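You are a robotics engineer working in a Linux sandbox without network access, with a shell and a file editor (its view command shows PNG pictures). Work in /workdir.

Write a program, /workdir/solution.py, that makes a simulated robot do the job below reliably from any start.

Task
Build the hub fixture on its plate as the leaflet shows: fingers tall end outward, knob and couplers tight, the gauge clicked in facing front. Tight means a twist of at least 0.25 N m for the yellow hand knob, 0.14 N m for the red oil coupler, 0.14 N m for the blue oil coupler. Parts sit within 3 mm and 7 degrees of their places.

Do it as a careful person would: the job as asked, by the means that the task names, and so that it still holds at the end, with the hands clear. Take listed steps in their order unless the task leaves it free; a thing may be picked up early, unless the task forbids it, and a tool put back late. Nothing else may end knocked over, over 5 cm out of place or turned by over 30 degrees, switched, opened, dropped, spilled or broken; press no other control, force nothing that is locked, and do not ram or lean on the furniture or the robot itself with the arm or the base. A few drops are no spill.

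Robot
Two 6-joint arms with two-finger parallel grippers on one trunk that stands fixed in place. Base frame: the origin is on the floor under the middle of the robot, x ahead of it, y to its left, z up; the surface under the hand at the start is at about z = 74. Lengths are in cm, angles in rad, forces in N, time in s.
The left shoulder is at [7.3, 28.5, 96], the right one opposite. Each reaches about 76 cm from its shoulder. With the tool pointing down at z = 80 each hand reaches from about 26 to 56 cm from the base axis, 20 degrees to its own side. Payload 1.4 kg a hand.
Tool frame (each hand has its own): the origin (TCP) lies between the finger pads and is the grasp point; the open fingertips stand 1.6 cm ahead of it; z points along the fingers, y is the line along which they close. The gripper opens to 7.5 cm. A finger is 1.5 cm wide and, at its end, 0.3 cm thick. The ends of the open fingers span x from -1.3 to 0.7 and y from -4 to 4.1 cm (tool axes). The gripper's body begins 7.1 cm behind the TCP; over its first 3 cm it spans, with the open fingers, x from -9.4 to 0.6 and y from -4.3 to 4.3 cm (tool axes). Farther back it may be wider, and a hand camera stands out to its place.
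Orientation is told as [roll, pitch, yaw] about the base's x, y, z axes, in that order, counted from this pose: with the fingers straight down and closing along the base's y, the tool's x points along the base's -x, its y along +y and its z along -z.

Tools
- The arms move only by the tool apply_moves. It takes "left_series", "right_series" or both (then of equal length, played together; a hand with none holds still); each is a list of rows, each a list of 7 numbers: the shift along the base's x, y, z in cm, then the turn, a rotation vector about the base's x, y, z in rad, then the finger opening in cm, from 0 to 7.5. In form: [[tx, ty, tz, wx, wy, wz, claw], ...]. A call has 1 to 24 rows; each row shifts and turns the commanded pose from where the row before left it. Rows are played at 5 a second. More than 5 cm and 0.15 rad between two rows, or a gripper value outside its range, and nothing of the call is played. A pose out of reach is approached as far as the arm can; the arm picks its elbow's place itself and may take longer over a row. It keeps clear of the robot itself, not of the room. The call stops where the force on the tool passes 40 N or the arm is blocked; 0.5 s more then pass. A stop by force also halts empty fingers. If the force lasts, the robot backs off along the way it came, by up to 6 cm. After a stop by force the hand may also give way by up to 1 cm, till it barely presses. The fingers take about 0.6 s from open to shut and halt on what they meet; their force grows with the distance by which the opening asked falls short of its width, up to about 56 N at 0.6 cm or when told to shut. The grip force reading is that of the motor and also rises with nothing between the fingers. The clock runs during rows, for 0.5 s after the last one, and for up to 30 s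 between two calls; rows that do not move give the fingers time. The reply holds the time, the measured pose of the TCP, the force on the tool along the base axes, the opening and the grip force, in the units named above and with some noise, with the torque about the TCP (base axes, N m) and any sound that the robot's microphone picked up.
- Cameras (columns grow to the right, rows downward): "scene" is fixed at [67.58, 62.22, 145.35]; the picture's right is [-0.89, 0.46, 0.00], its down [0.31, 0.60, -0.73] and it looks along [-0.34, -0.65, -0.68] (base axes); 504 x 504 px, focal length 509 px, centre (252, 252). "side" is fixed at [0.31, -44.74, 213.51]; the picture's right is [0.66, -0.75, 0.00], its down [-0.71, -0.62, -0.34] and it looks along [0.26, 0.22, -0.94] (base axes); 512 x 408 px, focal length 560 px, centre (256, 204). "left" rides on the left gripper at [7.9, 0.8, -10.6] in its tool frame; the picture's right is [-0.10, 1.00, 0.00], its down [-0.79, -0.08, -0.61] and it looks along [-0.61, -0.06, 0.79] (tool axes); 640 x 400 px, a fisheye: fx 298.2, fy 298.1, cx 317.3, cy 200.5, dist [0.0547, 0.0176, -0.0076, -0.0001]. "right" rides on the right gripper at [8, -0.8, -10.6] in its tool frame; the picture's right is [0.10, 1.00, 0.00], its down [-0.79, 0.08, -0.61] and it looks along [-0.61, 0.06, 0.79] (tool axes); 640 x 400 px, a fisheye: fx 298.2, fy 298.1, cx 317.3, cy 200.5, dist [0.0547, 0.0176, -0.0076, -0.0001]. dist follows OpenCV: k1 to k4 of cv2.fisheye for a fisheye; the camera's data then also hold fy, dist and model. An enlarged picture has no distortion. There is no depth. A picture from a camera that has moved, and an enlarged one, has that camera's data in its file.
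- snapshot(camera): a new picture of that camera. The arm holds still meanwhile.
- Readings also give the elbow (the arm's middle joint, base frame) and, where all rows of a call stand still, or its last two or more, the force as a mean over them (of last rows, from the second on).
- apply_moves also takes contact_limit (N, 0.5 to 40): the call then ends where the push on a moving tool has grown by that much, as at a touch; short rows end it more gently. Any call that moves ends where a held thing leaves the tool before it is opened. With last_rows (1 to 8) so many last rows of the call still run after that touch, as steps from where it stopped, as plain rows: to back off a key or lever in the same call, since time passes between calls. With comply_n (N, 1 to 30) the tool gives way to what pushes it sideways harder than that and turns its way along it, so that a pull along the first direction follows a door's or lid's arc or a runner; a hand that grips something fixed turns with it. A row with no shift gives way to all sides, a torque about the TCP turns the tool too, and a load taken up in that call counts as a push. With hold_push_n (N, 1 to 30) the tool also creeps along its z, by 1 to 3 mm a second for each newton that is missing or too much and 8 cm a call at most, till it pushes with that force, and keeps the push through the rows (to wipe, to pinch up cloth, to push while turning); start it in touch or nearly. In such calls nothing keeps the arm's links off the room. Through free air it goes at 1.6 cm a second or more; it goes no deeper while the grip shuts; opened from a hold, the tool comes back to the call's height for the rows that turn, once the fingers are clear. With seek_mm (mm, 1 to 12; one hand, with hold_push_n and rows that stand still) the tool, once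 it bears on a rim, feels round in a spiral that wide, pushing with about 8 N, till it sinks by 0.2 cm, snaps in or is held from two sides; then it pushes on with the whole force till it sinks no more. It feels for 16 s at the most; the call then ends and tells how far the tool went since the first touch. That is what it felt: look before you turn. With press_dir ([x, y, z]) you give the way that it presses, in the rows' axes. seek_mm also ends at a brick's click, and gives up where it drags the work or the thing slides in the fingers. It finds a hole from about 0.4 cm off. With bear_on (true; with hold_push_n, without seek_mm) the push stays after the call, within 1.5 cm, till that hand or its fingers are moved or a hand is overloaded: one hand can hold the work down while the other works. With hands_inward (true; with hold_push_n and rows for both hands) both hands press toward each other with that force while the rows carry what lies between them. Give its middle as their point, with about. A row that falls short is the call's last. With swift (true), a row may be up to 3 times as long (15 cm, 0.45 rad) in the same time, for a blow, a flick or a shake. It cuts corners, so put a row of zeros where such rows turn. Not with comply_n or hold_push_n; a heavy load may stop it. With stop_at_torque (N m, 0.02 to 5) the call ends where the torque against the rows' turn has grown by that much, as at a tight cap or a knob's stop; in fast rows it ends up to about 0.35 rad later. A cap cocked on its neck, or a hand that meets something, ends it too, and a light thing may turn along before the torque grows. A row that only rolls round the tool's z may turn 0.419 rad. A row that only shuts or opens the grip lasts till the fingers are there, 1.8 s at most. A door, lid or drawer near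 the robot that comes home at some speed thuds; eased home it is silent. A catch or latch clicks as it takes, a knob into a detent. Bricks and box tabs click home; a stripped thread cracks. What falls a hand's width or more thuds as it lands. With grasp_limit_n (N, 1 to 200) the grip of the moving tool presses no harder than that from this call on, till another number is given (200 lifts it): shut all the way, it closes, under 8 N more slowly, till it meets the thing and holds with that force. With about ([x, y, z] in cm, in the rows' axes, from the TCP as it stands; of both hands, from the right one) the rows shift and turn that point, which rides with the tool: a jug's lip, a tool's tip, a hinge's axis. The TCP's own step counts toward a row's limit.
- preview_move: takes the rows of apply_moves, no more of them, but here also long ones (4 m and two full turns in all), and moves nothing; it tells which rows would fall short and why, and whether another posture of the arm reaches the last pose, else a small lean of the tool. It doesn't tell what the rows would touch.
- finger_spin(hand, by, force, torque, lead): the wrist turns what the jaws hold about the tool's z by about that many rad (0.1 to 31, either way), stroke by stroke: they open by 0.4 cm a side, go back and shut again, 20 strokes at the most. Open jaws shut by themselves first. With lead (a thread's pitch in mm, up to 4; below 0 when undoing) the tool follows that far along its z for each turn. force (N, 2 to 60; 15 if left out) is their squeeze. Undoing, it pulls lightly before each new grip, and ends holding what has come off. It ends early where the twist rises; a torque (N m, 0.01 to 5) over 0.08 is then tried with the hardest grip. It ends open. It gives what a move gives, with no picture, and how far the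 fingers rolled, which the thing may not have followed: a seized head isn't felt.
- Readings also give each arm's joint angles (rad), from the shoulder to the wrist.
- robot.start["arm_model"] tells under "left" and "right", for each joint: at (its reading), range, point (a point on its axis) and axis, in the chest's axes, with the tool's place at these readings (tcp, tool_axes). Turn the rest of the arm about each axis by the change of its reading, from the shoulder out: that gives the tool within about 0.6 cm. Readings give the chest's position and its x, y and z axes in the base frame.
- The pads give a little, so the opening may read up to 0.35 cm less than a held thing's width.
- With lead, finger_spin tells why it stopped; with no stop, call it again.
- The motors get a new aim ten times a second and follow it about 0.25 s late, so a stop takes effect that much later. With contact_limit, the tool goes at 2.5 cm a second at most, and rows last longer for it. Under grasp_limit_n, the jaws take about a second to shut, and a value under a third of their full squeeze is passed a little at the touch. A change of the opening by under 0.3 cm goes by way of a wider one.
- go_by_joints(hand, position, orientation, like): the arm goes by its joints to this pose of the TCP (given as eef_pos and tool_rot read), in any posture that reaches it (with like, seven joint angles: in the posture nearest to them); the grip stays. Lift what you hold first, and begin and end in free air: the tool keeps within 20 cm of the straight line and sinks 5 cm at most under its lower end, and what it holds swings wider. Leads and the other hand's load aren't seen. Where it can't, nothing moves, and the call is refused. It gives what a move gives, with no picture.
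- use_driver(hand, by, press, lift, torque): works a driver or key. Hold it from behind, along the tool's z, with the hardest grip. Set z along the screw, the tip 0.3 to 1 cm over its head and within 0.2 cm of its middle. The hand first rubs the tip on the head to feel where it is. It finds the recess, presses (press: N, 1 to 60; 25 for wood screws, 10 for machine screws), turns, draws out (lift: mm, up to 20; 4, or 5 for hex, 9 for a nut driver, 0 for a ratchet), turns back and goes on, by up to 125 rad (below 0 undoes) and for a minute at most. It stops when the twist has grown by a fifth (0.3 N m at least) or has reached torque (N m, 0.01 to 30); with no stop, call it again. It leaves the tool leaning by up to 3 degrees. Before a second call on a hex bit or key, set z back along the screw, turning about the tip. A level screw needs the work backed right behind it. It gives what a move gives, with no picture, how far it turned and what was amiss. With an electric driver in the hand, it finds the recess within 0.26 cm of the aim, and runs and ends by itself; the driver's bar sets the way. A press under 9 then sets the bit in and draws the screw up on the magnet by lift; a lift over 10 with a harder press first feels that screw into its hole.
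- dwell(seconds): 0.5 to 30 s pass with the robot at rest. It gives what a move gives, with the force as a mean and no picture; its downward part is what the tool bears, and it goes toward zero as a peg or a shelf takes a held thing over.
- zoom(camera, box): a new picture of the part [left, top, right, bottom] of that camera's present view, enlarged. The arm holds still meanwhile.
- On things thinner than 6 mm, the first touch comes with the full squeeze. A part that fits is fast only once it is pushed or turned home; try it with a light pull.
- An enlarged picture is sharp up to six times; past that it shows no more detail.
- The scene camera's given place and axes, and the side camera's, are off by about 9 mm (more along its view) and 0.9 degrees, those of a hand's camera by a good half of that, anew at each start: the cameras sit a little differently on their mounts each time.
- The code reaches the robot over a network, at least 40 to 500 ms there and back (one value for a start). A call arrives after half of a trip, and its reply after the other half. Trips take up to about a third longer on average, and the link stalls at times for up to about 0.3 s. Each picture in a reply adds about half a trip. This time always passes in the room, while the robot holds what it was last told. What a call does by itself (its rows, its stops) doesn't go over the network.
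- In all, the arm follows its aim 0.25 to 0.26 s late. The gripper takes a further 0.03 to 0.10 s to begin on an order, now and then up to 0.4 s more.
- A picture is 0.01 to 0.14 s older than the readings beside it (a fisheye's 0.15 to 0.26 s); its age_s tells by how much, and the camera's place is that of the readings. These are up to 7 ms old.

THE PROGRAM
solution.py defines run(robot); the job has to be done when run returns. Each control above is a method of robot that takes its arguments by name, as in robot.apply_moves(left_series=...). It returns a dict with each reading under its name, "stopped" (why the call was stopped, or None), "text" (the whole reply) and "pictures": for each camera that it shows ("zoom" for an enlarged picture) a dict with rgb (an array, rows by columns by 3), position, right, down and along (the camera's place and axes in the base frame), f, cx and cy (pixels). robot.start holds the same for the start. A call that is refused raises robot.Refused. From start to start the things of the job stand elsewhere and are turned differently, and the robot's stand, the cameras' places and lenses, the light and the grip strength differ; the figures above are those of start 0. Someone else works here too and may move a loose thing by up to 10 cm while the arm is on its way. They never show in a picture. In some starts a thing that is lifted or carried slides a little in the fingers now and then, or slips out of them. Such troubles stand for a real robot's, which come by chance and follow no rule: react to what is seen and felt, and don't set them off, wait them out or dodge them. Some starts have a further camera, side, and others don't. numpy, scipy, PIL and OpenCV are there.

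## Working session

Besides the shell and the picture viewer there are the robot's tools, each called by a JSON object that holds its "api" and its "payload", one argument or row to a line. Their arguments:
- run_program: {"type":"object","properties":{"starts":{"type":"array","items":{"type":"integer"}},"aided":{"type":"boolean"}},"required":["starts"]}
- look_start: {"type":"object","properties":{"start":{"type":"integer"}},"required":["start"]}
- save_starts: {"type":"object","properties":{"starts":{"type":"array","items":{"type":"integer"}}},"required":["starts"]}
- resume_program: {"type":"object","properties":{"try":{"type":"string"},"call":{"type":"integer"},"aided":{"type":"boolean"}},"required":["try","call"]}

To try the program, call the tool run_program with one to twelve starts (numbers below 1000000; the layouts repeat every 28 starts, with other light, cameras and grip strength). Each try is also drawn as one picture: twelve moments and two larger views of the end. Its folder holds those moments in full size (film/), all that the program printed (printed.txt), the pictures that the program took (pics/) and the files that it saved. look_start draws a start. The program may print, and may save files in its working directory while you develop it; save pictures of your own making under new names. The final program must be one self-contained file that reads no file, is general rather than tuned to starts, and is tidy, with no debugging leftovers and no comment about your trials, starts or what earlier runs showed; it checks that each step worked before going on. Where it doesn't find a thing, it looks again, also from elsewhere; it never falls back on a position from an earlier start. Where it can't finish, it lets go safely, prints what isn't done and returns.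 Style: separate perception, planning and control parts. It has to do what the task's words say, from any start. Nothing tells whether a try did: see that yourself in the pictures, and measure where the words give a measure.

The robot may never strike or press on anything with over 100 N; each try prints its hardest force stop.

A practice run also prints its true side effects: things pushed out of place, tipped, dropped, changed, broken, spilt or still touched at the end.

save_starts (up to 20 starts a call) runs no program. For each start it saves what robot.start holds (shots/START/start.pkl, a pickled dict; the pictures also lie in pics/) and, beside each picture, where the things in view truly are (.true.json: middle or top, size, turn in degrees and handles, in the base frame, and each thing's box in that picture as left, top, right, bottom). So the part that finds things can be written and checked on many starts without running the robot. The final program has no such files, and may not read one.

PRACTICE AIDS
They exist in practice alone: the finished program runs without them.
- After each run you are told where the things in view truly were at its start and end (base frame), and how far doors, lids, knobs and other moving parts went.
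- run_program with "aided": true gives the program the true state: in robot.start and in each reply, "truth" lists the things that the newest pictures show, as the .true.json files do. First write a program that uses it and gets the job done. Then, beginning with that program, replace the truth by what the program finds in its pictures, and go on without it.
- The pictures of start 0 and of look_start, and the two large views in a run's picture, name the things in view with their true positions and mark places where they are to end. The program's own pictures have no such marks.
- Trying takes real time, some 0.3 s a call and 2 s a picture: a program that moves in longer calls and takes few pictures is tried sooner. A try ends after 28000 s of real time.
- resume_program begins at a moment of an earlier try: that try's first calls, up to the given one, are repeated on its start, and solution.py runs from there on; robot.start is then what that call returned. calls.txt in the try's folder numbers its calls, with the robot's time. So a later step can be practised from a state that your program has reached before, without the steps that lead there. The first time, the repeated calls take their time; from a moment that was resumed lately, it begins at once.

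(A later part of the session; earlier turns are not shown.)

```bash
cd /workdir; wc -l src/*; cat dev/mk.sh; cat dev/ed.py; cat src/l_*
```

```text
   251 src/a_geometry.py
   252 src/b_models.py
   140 src/c_linkage.py
   246 src/d_edges.py
   130 src/e_scene.py
   242 src/f_finding.py
    80 src/g_planning.py
   291 src/h_grasps.py
   157 src/i_arm.py
   158 src/k_job.py
   202 src/l_handling.py
   240 src/m_screwing.py
    88 src/n_run.py
  2477 total
#!/bin/bash
cd /workdir; cat src/*.py "$@" > solution.py; python -m py_compile solution.py && wc -l solution.py
def sub(f,a,b,n=1):
    import glob
    f=glob.glob('/workdir/src/'+f+'_*.py')[0] if len(f)==1 else f
    s=open(f).read();assert s.count(a)>=1,(f,a);assert n==0 or s.count(a)==1,('many',f,a);open(f,'w').write(s.replace(a,b))
def cut(f,a,b,new):
    import glob
    f=glob.glob('/workdir/src/'+f+'_*.py')[0] if len(f)==1 else f
    s=open(f).read();assert s.count(a)==1,(f,a,s.count(a));i=s.index(a);j=s.index(b,i+len(a)) if b else len(s);open(f,'w').write(s[:i]+new+s[j:])
class Load:
    """A part in a hand: its pose in the tool frame as last seen, and as it was taken."""

    def __init__(self, part, hold, held):
        self.part, self.kind, self.arm, self.planned = part, part.kind, hold.arm, hold.grip
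        self.width, self.held, self.taken = part.kind.widths[hold.grip.across], held, held
        self.bias = np.zeros(3)

    @property
    def grip(self):
        return self.planned._replace(tool=inverse(self.held))

    @property
    def frame(self):
        return self.arm.tool @ self.held

    def tool_for(self, frame, height=0.0):
        return shifted(frame, height * UP) @ inverse(self.held)

    def height_over(self, frame):
        return self.frame[2, 3] - frame[2, 3]

    @property
    def gripped(self):
        return -0.45 < self.arm.gap - self.width < 0.2


class Handler(Workshop):
    """Taking parts up and putting them down."""

    def __init__(self, robot):
        super().__init__(robot)
        self.load, self.last_seen = None, None

    def forget(self, part):
        self.last_seen = part.middle
        self.scene.parts.remove(part)

    def refind(self, arm, part):
        """Look closely at a loose part and take over where it and its neighbours are now; one that is gone is forgotten."""
        scene, kind = self.scene, part.kind
        view = arm.look(part.middle, max(13, 2.8 * kind.radius))
        match = rematch(view, scene, part)
        if match.score < 0.78:
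            other = identify(view, scene, view.project(part.middle), [kind], [part])
            log("  other", match.score, other.score, lean_of(other.frame) / DEG if other.kind else 0)  #D
            alike = other.kind and other.frame[2, :3] @ part.frame[2, :3] > 0.95
            match = other if other.score > match.score + (0.02 if alike else 0.08) else match
        note(view, "refind", [(kind.shape, match.frame)], match.score, match.support)  #D
        if match.score < SURE - 0.06 and match.support < 0.6:
            self.forget(part)
            raise Trouble(f"the {kind.name} is not where it was")
        log("refind", kind.name, match.score, twist_of(inverse(part.frame) @ match.frame))  #D
        part.move(match.frame)
        for other in scene.parts:
            if (other is not part and not other.fitted and view.inside(view.project(other.middle), 20)
                    and np.linalg.norm(other.middle - part.middle) < 4 + kind.radius):
                match = rematch(view, scene, other)
                log("  neighbour", other.kind.name, match.score, match.kind and (match.frame - other.frame)[:3, 3])  #D
                other.move(match.frame if match.score > SURE + 0.1 else other.frame)

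    def take(self, hold):
        """Pick a part up. Gives False, with the hand still empty, if the part's place calls for a new plan."""
        arm, site = hold.arm, hold.site
        part, kind, squared = site.part, site.kind, inverse(site.frame) @ hold.frame
        arm.opening = hold.opening
        self.travel(arm, arm.linkage.joints(shifted(hold.frame @ hold.grip.tool, site.away)))
        self.refind(arm, part)
        tool = part.frame @ squared @ hold.grip.tool
        shift, swing = np.linalg.norm(twist_of(inverse(site.frame) @ part.frame).reshape(2, 3), axis=1)
        if (shift > 1.0 or swing > 0.15 or joint_margin(arm.linkage.joints(tool)) < 0.02
                or site.room(arm.linkage, tool, hold.opening) < -site.leeway - 0.05):
            return False
        self.reach_round(arm, part, tool)
        arm.grip(0, kind.force)
        log("gripped", kind.name, arm.gap, arm.reply[arm.side + "_finger_force"])  #D
        held = inverse(arm.tool) @ part.frame @ squared
        held[1, 3] = inverse(hold.grip.tool)[1, 3]
        load = Load(part, hold, held)
        if not load.gripped:
            arm.grip(hold.opening, kind.force)
            part.blocked.append(tool)
            raise Trouble(f"the {kind.name} is not between the pads")
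        self.load, arm.point, arm.lift = load, carry(held, kind.middle), kind.weight
        arm.glide(shifted(arm.tool, 1.5 * UP), shifted(arm.tool, site.away), step=1.5)
        self.sight_load()
        return True

    @staticmethod
    def reach_round(arm, part, tool):
        """Lower the open fingers round a part."""
        clear = max(1.0, part.high[2] + 0.5 - carry(tool, PAD)[:, 2].min())
        arm.glide(shifted(tool, clear * UP))
        for high in (clear, 1.0, 1.0):
            arm.descend(tool, high, step=0.6)
            miss = np.abs(carry(inverse(tool), carry(arm.tool, TIP)) - TIP).max()
            log("  at grasp", carry(inverse(tool), carry(arm.tool, TIP)) - TIP, turn_vector(arm.tool[:3, :3] @ tool[:3, :3].T) / DEG)  #D
            if miss > 0.6 or miss < 0.2:
                break
        if miss > 0.35:
            part.blocked.append(tool)
            raise Trouble(f"the fingers do not get round the {part.kind.name}")

    def sight_load(self, view=None):
        """See how the load sits in the hand."""
        load = self.load
        view = view or load.arm.look(carry(load.frame, load.kind.middle), max(8, 2.8 * load.kind.radius))
        tool = view.linkage.tool(view.joints)
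        fit = fit_held(view, load.kind, load.taken, self.scene.screens(view, carry(tool, TIP), [load.part]))
        note(view, "held", [(load.kind.shape, fit.frame)], fit.support, fit.count)  #D
        log("held", fit.support, fit.count, (fit.frame - tool @ load.taken)[:3, 3], turn_vector((inverse(tool) @ fit.frame)[:3, :3] @ load.taken[:3, :3].T) / DEG, load.arm.gap)  #D
        in_sight = fit.count >= 25
        if in_sight and fit.support > 0.45:
            load.held = inverse(tool) @ fit.frame
            if np.linalg.norm((load.held - load.taken)[:3, 3]) > 0.15:
                load.taken = load.held
        load.part.move(tool @ load.held)
        if not load.gripped or in_sight and fit.support < 0.3:
            raise Trouble(f"the {load.kind.name} is not in the hand as it should be")

    def bring(self, frame, height):
        """Carry the load to this height above a pose."""
        load, linkage = self.load, self.load.arm.linkage
        if (min(joint_margin(linkage.joints(load.tool_for(frame, rise))) for rise in (0, height)) < 0
                or posture_room(self.scene, linkage, linkage.joints(load.tool_for(frame)), load.width,
                                skip=[load.part], enough=0) < -0.3):
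            raise Trouble(f"the {load.kind.name} cannot be put there as it is held")
        self.travel(load.arm, linkage.joints(load.tool_for(frame, height + 1.2)),
                    carry(load.held, load.kind.skin), [load.part])
        load.arm.descend(load.tool_for(frame, height), 1.2)
        load.part.move(load.frame)

    def release(self, opening, rise):
        """Stop pushing, let go and rise clear."""
        load, arm = self.load, self.load.arm
        arm.lift = 0.0
        arm.follow([arm.joints], free=False)
        load.part.move(load.frame)
        arm.grip(opening, load.kind.force)
        self.load = None
        arm.rise(rise)

    def set_down(self, hold):
        """Let the load settle on the table from this pose."""
        load, frame = self.load, hold.frame
        self.bring(frame, 1.5)
        self.sight_load()
        load.arm.descend(load.tool_for(frame), 1.5, -0.5, free=False)
        log("set down", (load.frame - frame)[:3, 3], load.arm.reply[load.arm.side + "_ft_force"])  #D
        self.release(hold.opening, HOVER)
        load.part.move(load.kind.settled(load.part.frame, TABLE_Z))

    def put_aside(self):
        """Put the load on a free spot of the table, as upright as can be."""
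        load, best = self.load, None
        for site in landings(self.scene, load.part, load.arm, load.grip.across):
            best = site.hold(load.arm, load.grip, best.cost if best else np.inf) or best
        if not best:
            raise Trouble(f"there is no place to put the {load.kind.name} down")
        self.set_down(best)

    def abandon(self):
        """Give up a load that is gone or hangs in an unknown way: let go of what is left low over the table."""
        load, arm = self.load, self.load.arm
        self.load, arm.lift = None, 0.0
        load.part.move(load.frame)
        self.forget(load.part)
        if arm.gap > 0.4:
            for spot in handy_spots(self.scene, load.part, [arm], arm.tool[:3, 3], 1):
                heading = math.atan2(*(spot - arm.linkage.shoulder)[1::-1])
                low = pad_on(spot + 0.6 * load.kind.height * UP, heading, 15 * DEG)
                self.last_seen = spot
                self.travel(arm, arm.linkage.joints(shifted(low, HOVER * UP)))
                arm.glide(low, step=1.0, free=False)
        arm.grip(min(OPEN, load.width + 1.0))

    def recover(self):
        """After trouble: get the hand clear, put down what it still holds, and look for what has gone astray."""
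        load = self.load
        if load:
            try:
                load.arm.lift = load.kind.weight
                load.arm.grip(0, load.kind.force)
                if load.gripped:
                    load.arm.rise(self.clearance(load))
                    self.sight_load()
                    self.put_aside()
            except Trouble as trouble:
                log("!! while putting aside:", trouble)  #D
            if self.load:
                self.abandon()
        if self.busy:
            self.busy.rise(max(2.0, TABLE_Z + 14 - self.busy.tool[2, 3]))
        near, self.last_seen = self.last_seen, None
        if near is not None:
            self.search(near)

    def clearance(self, load):
        """How far the load must rise to come free of the fixture."""
        return max(2.5, self.scene.spitted(load.frame))
```

```bash
cd /workdir; cat src/m_*; cat src/n_*
```

```text
class Wrench:
    """Turns a part in the hand about its upright axis, stroke by stroke."""

    STEP = 7.5 * DEG

    def __init__(self, scene, load, seat):
        self.load, self.arm, self.seat, self.tool = load, load.arm, seat, load.tool_for(seat)
        self.opening, self.needed = min(OPEN, load.width + 1.7), TIGHT[load.kind]
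        self.height, self.angle, self.idle = load.height_over(seat), 0.0, [0.06]
        back, forth = (self._reach(scene, sign) for sign in (1, -1))
        steps = min(20, back + forth)
        steps -= steps % 6 if load.kind.period and steps >= 6 else 0
        self.last = -self.STEP * round(steps * forth / max(1, back + forth))
        self.first = self.last + self.STEP * steps
        log("span", self.first / DEG, self.last / DEG)  #D

    def _joints(self, angle, height):
        return self.arm.linkage.joints(shifted(turned(self.tool, about_z(angle), self.seat[:3, 3]), height * UP))

    def _reach(self, scene, sign):
        """For how many steps the open hand can swing this way."""
        for steps, height in itertools.product(range(1, 21), (self.height, -0.2)):
            joints = self._joints(sign * steps * self.STEP, height)
            if joint_margin(joints) < 0.06 or posture_room(scene, self.arm.linkage, joints, self.opening,
                                                           skip=[self.load.part], enough=0.1) < 0:
                return steps - 1
        return 20

    def swing(self, angle, push=0.0, free=False, **options):
        angles = np.linspace(self.angle, angle, 1 + max(1, round(abs(angle - self.angle) / self.STEP)))[1:]
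        try:
            self.arm.follow([self._joints(each, self.height - push) for each in angles], free=free, **options)
        finally:
            self.angle = yaw_of(self.arm.tool @ inverse(self.tool))

    def catch(self):
        """Start the thread and try it with a light pull; gives whether it holds."""
        self.swing(min(self.first, self.last + 75 * DEG), 0.6)
        self.swing(self.last, 0.7)
        self.height = min(self.height, self.load.height_over(self.seat))
        self.swing(self.last, -1.4)
        risen = self.load.height_over(self.seat) - self.height
        log("catch", self.height, risen, self.arm.reply[self.arm.side + "_ft_force"])  #D
        self.swing(self.last if risen < 0.65 else 0.0, 0 if risen < 0.65 else -1.4)
        return risen < 0.65

    def regrip(self):
        self.arm.lift = 0.0
        self.arm.grip(self.opening)
        self.swing(self.first, free=True)
        self.arm.grip(0)
        if not self.load.gripped:
            raise Trouble(f"the pads do not find the {self.load.kind.name}")

    @property
    def twist(self):
        """The torque that the part bears, less what the joints' friction adds to the reading."""
        return self.arm.torque - np.median(self.idle)

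    def stroke(self):
        """Turn as far as the hand can; gives whether the part has begun to resist."""
        start, resists = self.angle, False
        try:
            self.swing(self.last, 0.3, stop_at_torque=self.needed + 0.1)
            resists = self.twist > self.needed
            self.idle += [] if resists else [self.arm.torque]
        except Stopped:
            resists = True
        self.height = max(0.0, self.height - PITCH * (start - self.angle) / FULL)
        log("stroke", self.angle / DEG, self.height, (self.load.frame - self.seat)[:3, 3], self.arm.torque, self.arm.gap)  #D
        return resists

    def tighten(self):
        """Go on in small steps until the twist is well over what is needed or the pads slip; gives the twist."""
        twists = []
        if self.angle < self.last + 20 * DEG:
            self.regrip()
        for aim in np.arange(self.angle - 4 * DEG, self.last, -4 * DEG)[:10]:
            self.swing(aim)
            twists.append(self.twist)
            if len(twists) > 1 and min(twists[-2:]) > 1.4 * self.needed + 0.08:
                break
            if len(twists) > 3 and max(twists[-2:]) < 0.6 * self.needed:
                break
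        log("tighten", np.array(twists), np.median(self.idle))  #D
        return max(map(min, twists, twists[1:]), default=0.0)

    def run_home(self):
        """Screw the part down and tighten it; gives the twist that it has borne."""
        for _ in range(math.ceil(FULL * (self.height / PITCH + 4) / max(self.first - self.last, self.STEP))):
            self.regrip()
            twist = self.tighten() if self.stroke() else 0.0
            if twist > 1.25 * self.needed + 0.04:
                return twist
        raise Trouble(f"the {self.load.kind.name} does not come tight")


class Fitter(Handler):
    """Putting parts into their seats and seeing that they sit."""

    def sight_fixture(self, view, point):
        """The small motion that takes the fixture, near a point, to where this picture shows it."""
        frame = pose(point)
        shape, others = self.scene.assembly(frame)
        fit = fit_shape(view, shape, frame, [0.2, 0.2, 0.15, 0.004, 0.004, 0.005], reaches_for(view, point, 0.6), others)
        note(view, "base", [(shape, fit.frame)], fit.support, fit.count, others=others)  #D
        log("base", fit.support, fit.count, twist_of(inverse(frame) @ fit.frame))  #D
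        return fit.frame @ inverse(frame) if fit.support > 0.4 else np.eye(4)

    def line_up(self, hold):
        """Bring the load over its seat; gives the seat as the camera sees it from there."""
        load, rim = self.load, RIMS[self.load.kind][0]
        load.bias = np.zeros(3)
        self.bring(hold.frame, rim + 1.3)
        view = load.arm.look(carry(hold.frame, (0, 0, rim + 1.0)), max(13, 3.5 * load.kind.radius))
        self.sight_load(view)
        seat = pose(hold.site.frame[:3, 3], hold.frame[:3, :3])
        return self.sight_fixture(view, carry(seat, (0, 0, rim))) @ seat

    def stir(self, seat, height, radius, spin):
        """Rub the load round on what it rests on, aiming at this height above the seat."""
        load, shares = self.load, np.linspace(0, 1, 17)[1:]
        frames = [seat @ upright(size * radius * math.cos(angle), size * radius * math.sin(angle), 0,
                                 size * spin * math.sin(1.5 * angle))
                  for size, angle in zip(np.minimum(1, 1.3 * np.sin(math.pi * shares)), 2 * FULL * shares)]
        load.arm.follow([load.arm.linkage.joints(load.tool_for(frame, height)) for frame in frames], free=False)

    def enter(self, seat, rim, attempts, depth=0.42):
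        """Come down on a rim this high above the seat, farther out with each attempt; gives whether the load passes."""
        load, arm = self.load, self.load.arm
        if load.height_over(seat) > rim + 2:
            arm.glide(load.tool_for(seat, rim + 0.7), step=0.8, free=False)
        for attempt in attempts:
            angle, radius = 2.4 * attempt, 0.07 * math.sqrt(max(0, attempt - 1))
            aim = np.array([radius * math.cos(angle), radius * math.sin(angle), 0])
            arm.descend(load.tool_for(shifted(seat, aim + load.bias)), rim + 0.7, rim - 0.8, free=False)
            miss = (load.frame - seat)[:3, 3]
            log("  dab", rim, aim[:2], miss - rim * UP, twist_of(inverse(seat) @ load.frame)[3:] / DEG, arm.reply[arm.side + "_ft_force"])  #D
            if miss[2] > rim + 0.6:
                return False
            if miss[2] > rim - depth:
                load.bias -= 0.6 * (miss - aim) * (1, 1, 0)
                self.stir(shifted(seat, aim + load.bias), rim - 0.8, 0.25, 2.5 * DEG * (load.kind.period > 1))
                log("  stir", rim, aim[:2], (load.frame - seat)[:3, 3] - rim * UP, twist_of(inverse(seat) @ load.frame)[3:] / DEG, arm.reply[arm.side + "_ft_force"])  #D
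            if load.height_over(seat) < rim - depth:
                return True
        return False

    def bottom_out(self, seat):
        """Push the load down lightly, wiggling it if it sticks; gives whether it has reached the seat."""
        load = self.load
        load.arm.glide(load.tool_for(seat, -0.7), step=0.4, free=False)
        for depth in (1.0, 1.6):
            if load.height_over(seat) > 0.3:
                self.stir(seat, -depth, 0.2, 1.5 * DEG)
        log("after", twist_of(inverse(seat) @ load.frame), load.arm.reply[load.arm.side + "_ft_force"])  #D
        return load.height_over(seat) < 0.45

    def click_in(self, seat):
        """Press the load home until it is heard to latch, and try it with a light pull."""
        load, arm = self.load, self.load.arm
        for push in (7, 14, 22):
            arm.lift = -push
            arm.glide(load.tool_for(seat), free=False)
            if arm.sounds:
                break
        home = load.height_over(seat)
        for arm.lift in (0.0, load.kind.weight + 4):
            arm.glide(load.tool_for(seat), free=False)
        log("click", push, arm.sounds, home, load.height_over(seat), arm.reply[arm.side + "_ft_force"])  #D
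        arm.lift = load.kind.weight
        return load.height_over(seat) < home + 0.03 * push + 0.5

    def insert(self, hold):
        """Lower the load into its seat and let go of it."""
        load = self.load
        for round_ in range(3):
            seat, load.arm.sounds = self.line_up(hold), 0
            if (all(self.enter(seat, rim, range(4 * round_, 4 * round_ + 4)) for rim in RIMS[load.kind])
                    and self.bottom_out(seat) and (load.kind is not GAUGE or self.click_in(seat))):
                return self.release(hold.opening, hold.site.rise)
            load.arm.rise(self.clearance(load))
        raise Trouble(f"the {load.kind.name} does not go in")

    def screw_in(self, hold):
        """Start the load on its thread, screw it down and tighten it."""
        load, arm = self.load, self.load.arm
        for round_ in range(4):
            seat = self.line_up(hold)
            for attempt in range(3 * round_, 3 * round_ + 3):
                self.enter(seat, RIMS[load.kind][0], [attempt], 0.26)
                arm.glide(load.tool_for(seat), step=0.4, free=False)
                wrench = Wrench(self.scene, load, seat)
                if wrench.catch():
                    self.load = None
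                    load.part.move(hold.site.frame)
                    print(f"{load.kind.name} tightened to {wrench.run_home():.2f} N m")
                    arm.grip(wrench.opening)
                    return arm.rise(hold.site.rise)
            arm.rise(self.clearance(load))
        raise Trouble(f"the thread of the {load.kind.name} does not catch")

    def seen_at(self, arm, part):
        """How a part that should be in its seat appears from where the arm stands: its support and its offset."""
        kind, others = part.kind, self.scene.outlines([part, self.scene.fixed["stand"]])
        view = arm.look(part.middle, max(12, 3 * kind.radius))
        seat = self.sight_fixture(view, part.middle) @ part.frame
        spin = 0.3 if kind is KNOB else 0.02
        fit = fit_shape(view, kind.shape, seat, level_stiffness(seat, 0.04, 0.3, 0.02, spin),
                        reaches_for(view, part.middle, 0.6), others)
        note(view, "seated", [(kind.shape, fit.frame)], fit.support, fit.count, others=others)  #D
        log("seated", kind.name, fit.support, fit.count, twist_of(inverse(seat) @ fit.frame))  #D
        return fit.support * (fit.count > 20), inverse(seat) @ fit.frame

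    def check(self, arm, part):
        """Make sure that a part sits in its seat, from other sides too if in doubt; else it is loose or lost again."""
        scene, kind, best = self.scene, part.kind, (0.0, None)
        fast = kind in TIGHT or kind is GAUGE
        for swing in (None, 0, 60 * DEG, -60 * DEG):
            if swing is not None:
                joints = plan_view(scene, arm.linkage, carry(part.frame, (0, 0, kind.height)), 20, 55 * DEG, swing,
                                   skip=[part, scene.fixed["plate"]])
                if joints is None:
                    continue
                self.travel(arm, joints)
            support, offset = self.seen_at(arm, part)
            if support > 0.5 and np.linalg.norm(offset[:3, 3]) < 0.28 + 0.1 * fast and lean_of(offset) < 4 * DEG:
                part.fitted = True
                return
            best = max(best, (support, offset), key=lambda entry: entry[0])
        if fast:
            part.fitted = True
            return print(f"the {kind.name} holds, but the pictures do not show it fully home")
        if best[0] > 0.55:
            part.move(part.frame @ best[1])
        else:
            self.forget(part)
        raise Trouble(f"the {kind.name} does not sit in its place")


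class Builder(Fitter):
    """Goes through the leaflet's steps in their order."""

    def plan(self, kind):
        """The next move for a part of this kind, and the seat that it is meant for."""
        for leeway, seat in itertools.product((0.03, 0.3), self.scene.open_seats(kind)):
            target = Site(self.scene, kind, seat, seat=True, leeway=min(leeway, 0.15))
            move = plan_move(self.arms, self.scene.loose(kind), target, leeway)
            if move.take:
                return move, target
        for part in self.scene.loose(kind):
            self.forget(part)
        raise Hopeless(f"no way is found to bring a {kind.name} to its place")

    def advance(self, kind):
        """Bring one part of this kind to its seat, or to a spot from where that can be done."""
        if not self.scene.loose(kind):
            self.search()
            if not self.scene.loose(kind):
                raise Hopeless(f"no {kind.name} is to be found")
        move, target = self.plan(kind)
        arm, part = move.take.arm, move.take.site.part
        log("== plan", kind.name, move.cost, arm.side, move.take.opening, "tilt", math.acos(min(1, -(move.leave.frame @ move.leave.grip.tool)[2, 2])) / DEG, move.take.grip.cost, "up", (move.leave.frame - move.leave.site.frame)[2, 3], "roll", lean_of(move.leave.frame) / DEG, "direct" if move.leave.site is target else "relay", part.frame[:3, 3], lean_of(part.frame) / DEG)  #D
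        try:
            if not self.take(move.take):
                return
            leave = move.leave
            if np.linalg.norm((self.load.grip.tool - leave.grip.tool)[:3], axis=0).max() > 0.3:
                leave.site.skip.append(part)
                leave = leave.site.hold(arm, self.load.grip) or leave
                log("  new leave", leave.cost, leave is move.leave)  #D
            if leave.site is not target:
                return self.set_down(leave)
            (self.screw_in if kind in TIGHT else self.insert)(leave)
            part.move(target.frame)
            self.check(arm, part)
        except Trouble:
            part.failed.append(move.take.grip.tool)
            raise

    def step(self, kind):
        """Fit all parts of a kind, getting over troubles as long as there is hope."""
        troubled, hope = False, 3
        for _ in range(14 + 4 * COUNTS[kind]):
            try:
                if troubled:
                    self.recover()
                troubled = False
                if not self.scene.open_seats(kind) or not hope:
                    break
                checkpoint(self)  #D
                self.advance(kind)
            except Trouble as trouble:
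                print(f"{kind.name}: {trouble}")
                log("!!", trouble)  #D
                troubled, hope = True, hope - isinstance(trouble, Hopeless)
        if self.scene.open_seats(kind):
            raise Trouble(f"giving up on the {kind.name}")

    def build(self):
        self.survey()
        for kind in SEATS:
            self.step(kind)

    def withdraw(self):
        """Leave nothing in the hands and take both arms away from the work."""
        if self.load:
            self.last_seen = None
            self.recover()
        for arm in sorted(self.arms, key=lambda arm: arm is not self.busy):
            self.park(arm)

    def undone(self):
        if "plate" not in self.scene.fixed:
            return [kind.name for kind in SEATS]
        return [f"{len(self.scene.open_seats(kind))} x {kind.name}" for kind in SEATS if self.scene.open_seats(kind)]


def run(robot):
    Spy.robot, robot = robot, Spy()  #D
    builder = Builder(robot)
    for stage in (builder.build, builder.withdraw):
        try:
            stage()
        except (Trouble, robot.Refused) as trouble:
            print(trouble)
    undone = builder.undone()
    print("not done: " + ", ".join(undone) if undone else "the fixture is built")
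```

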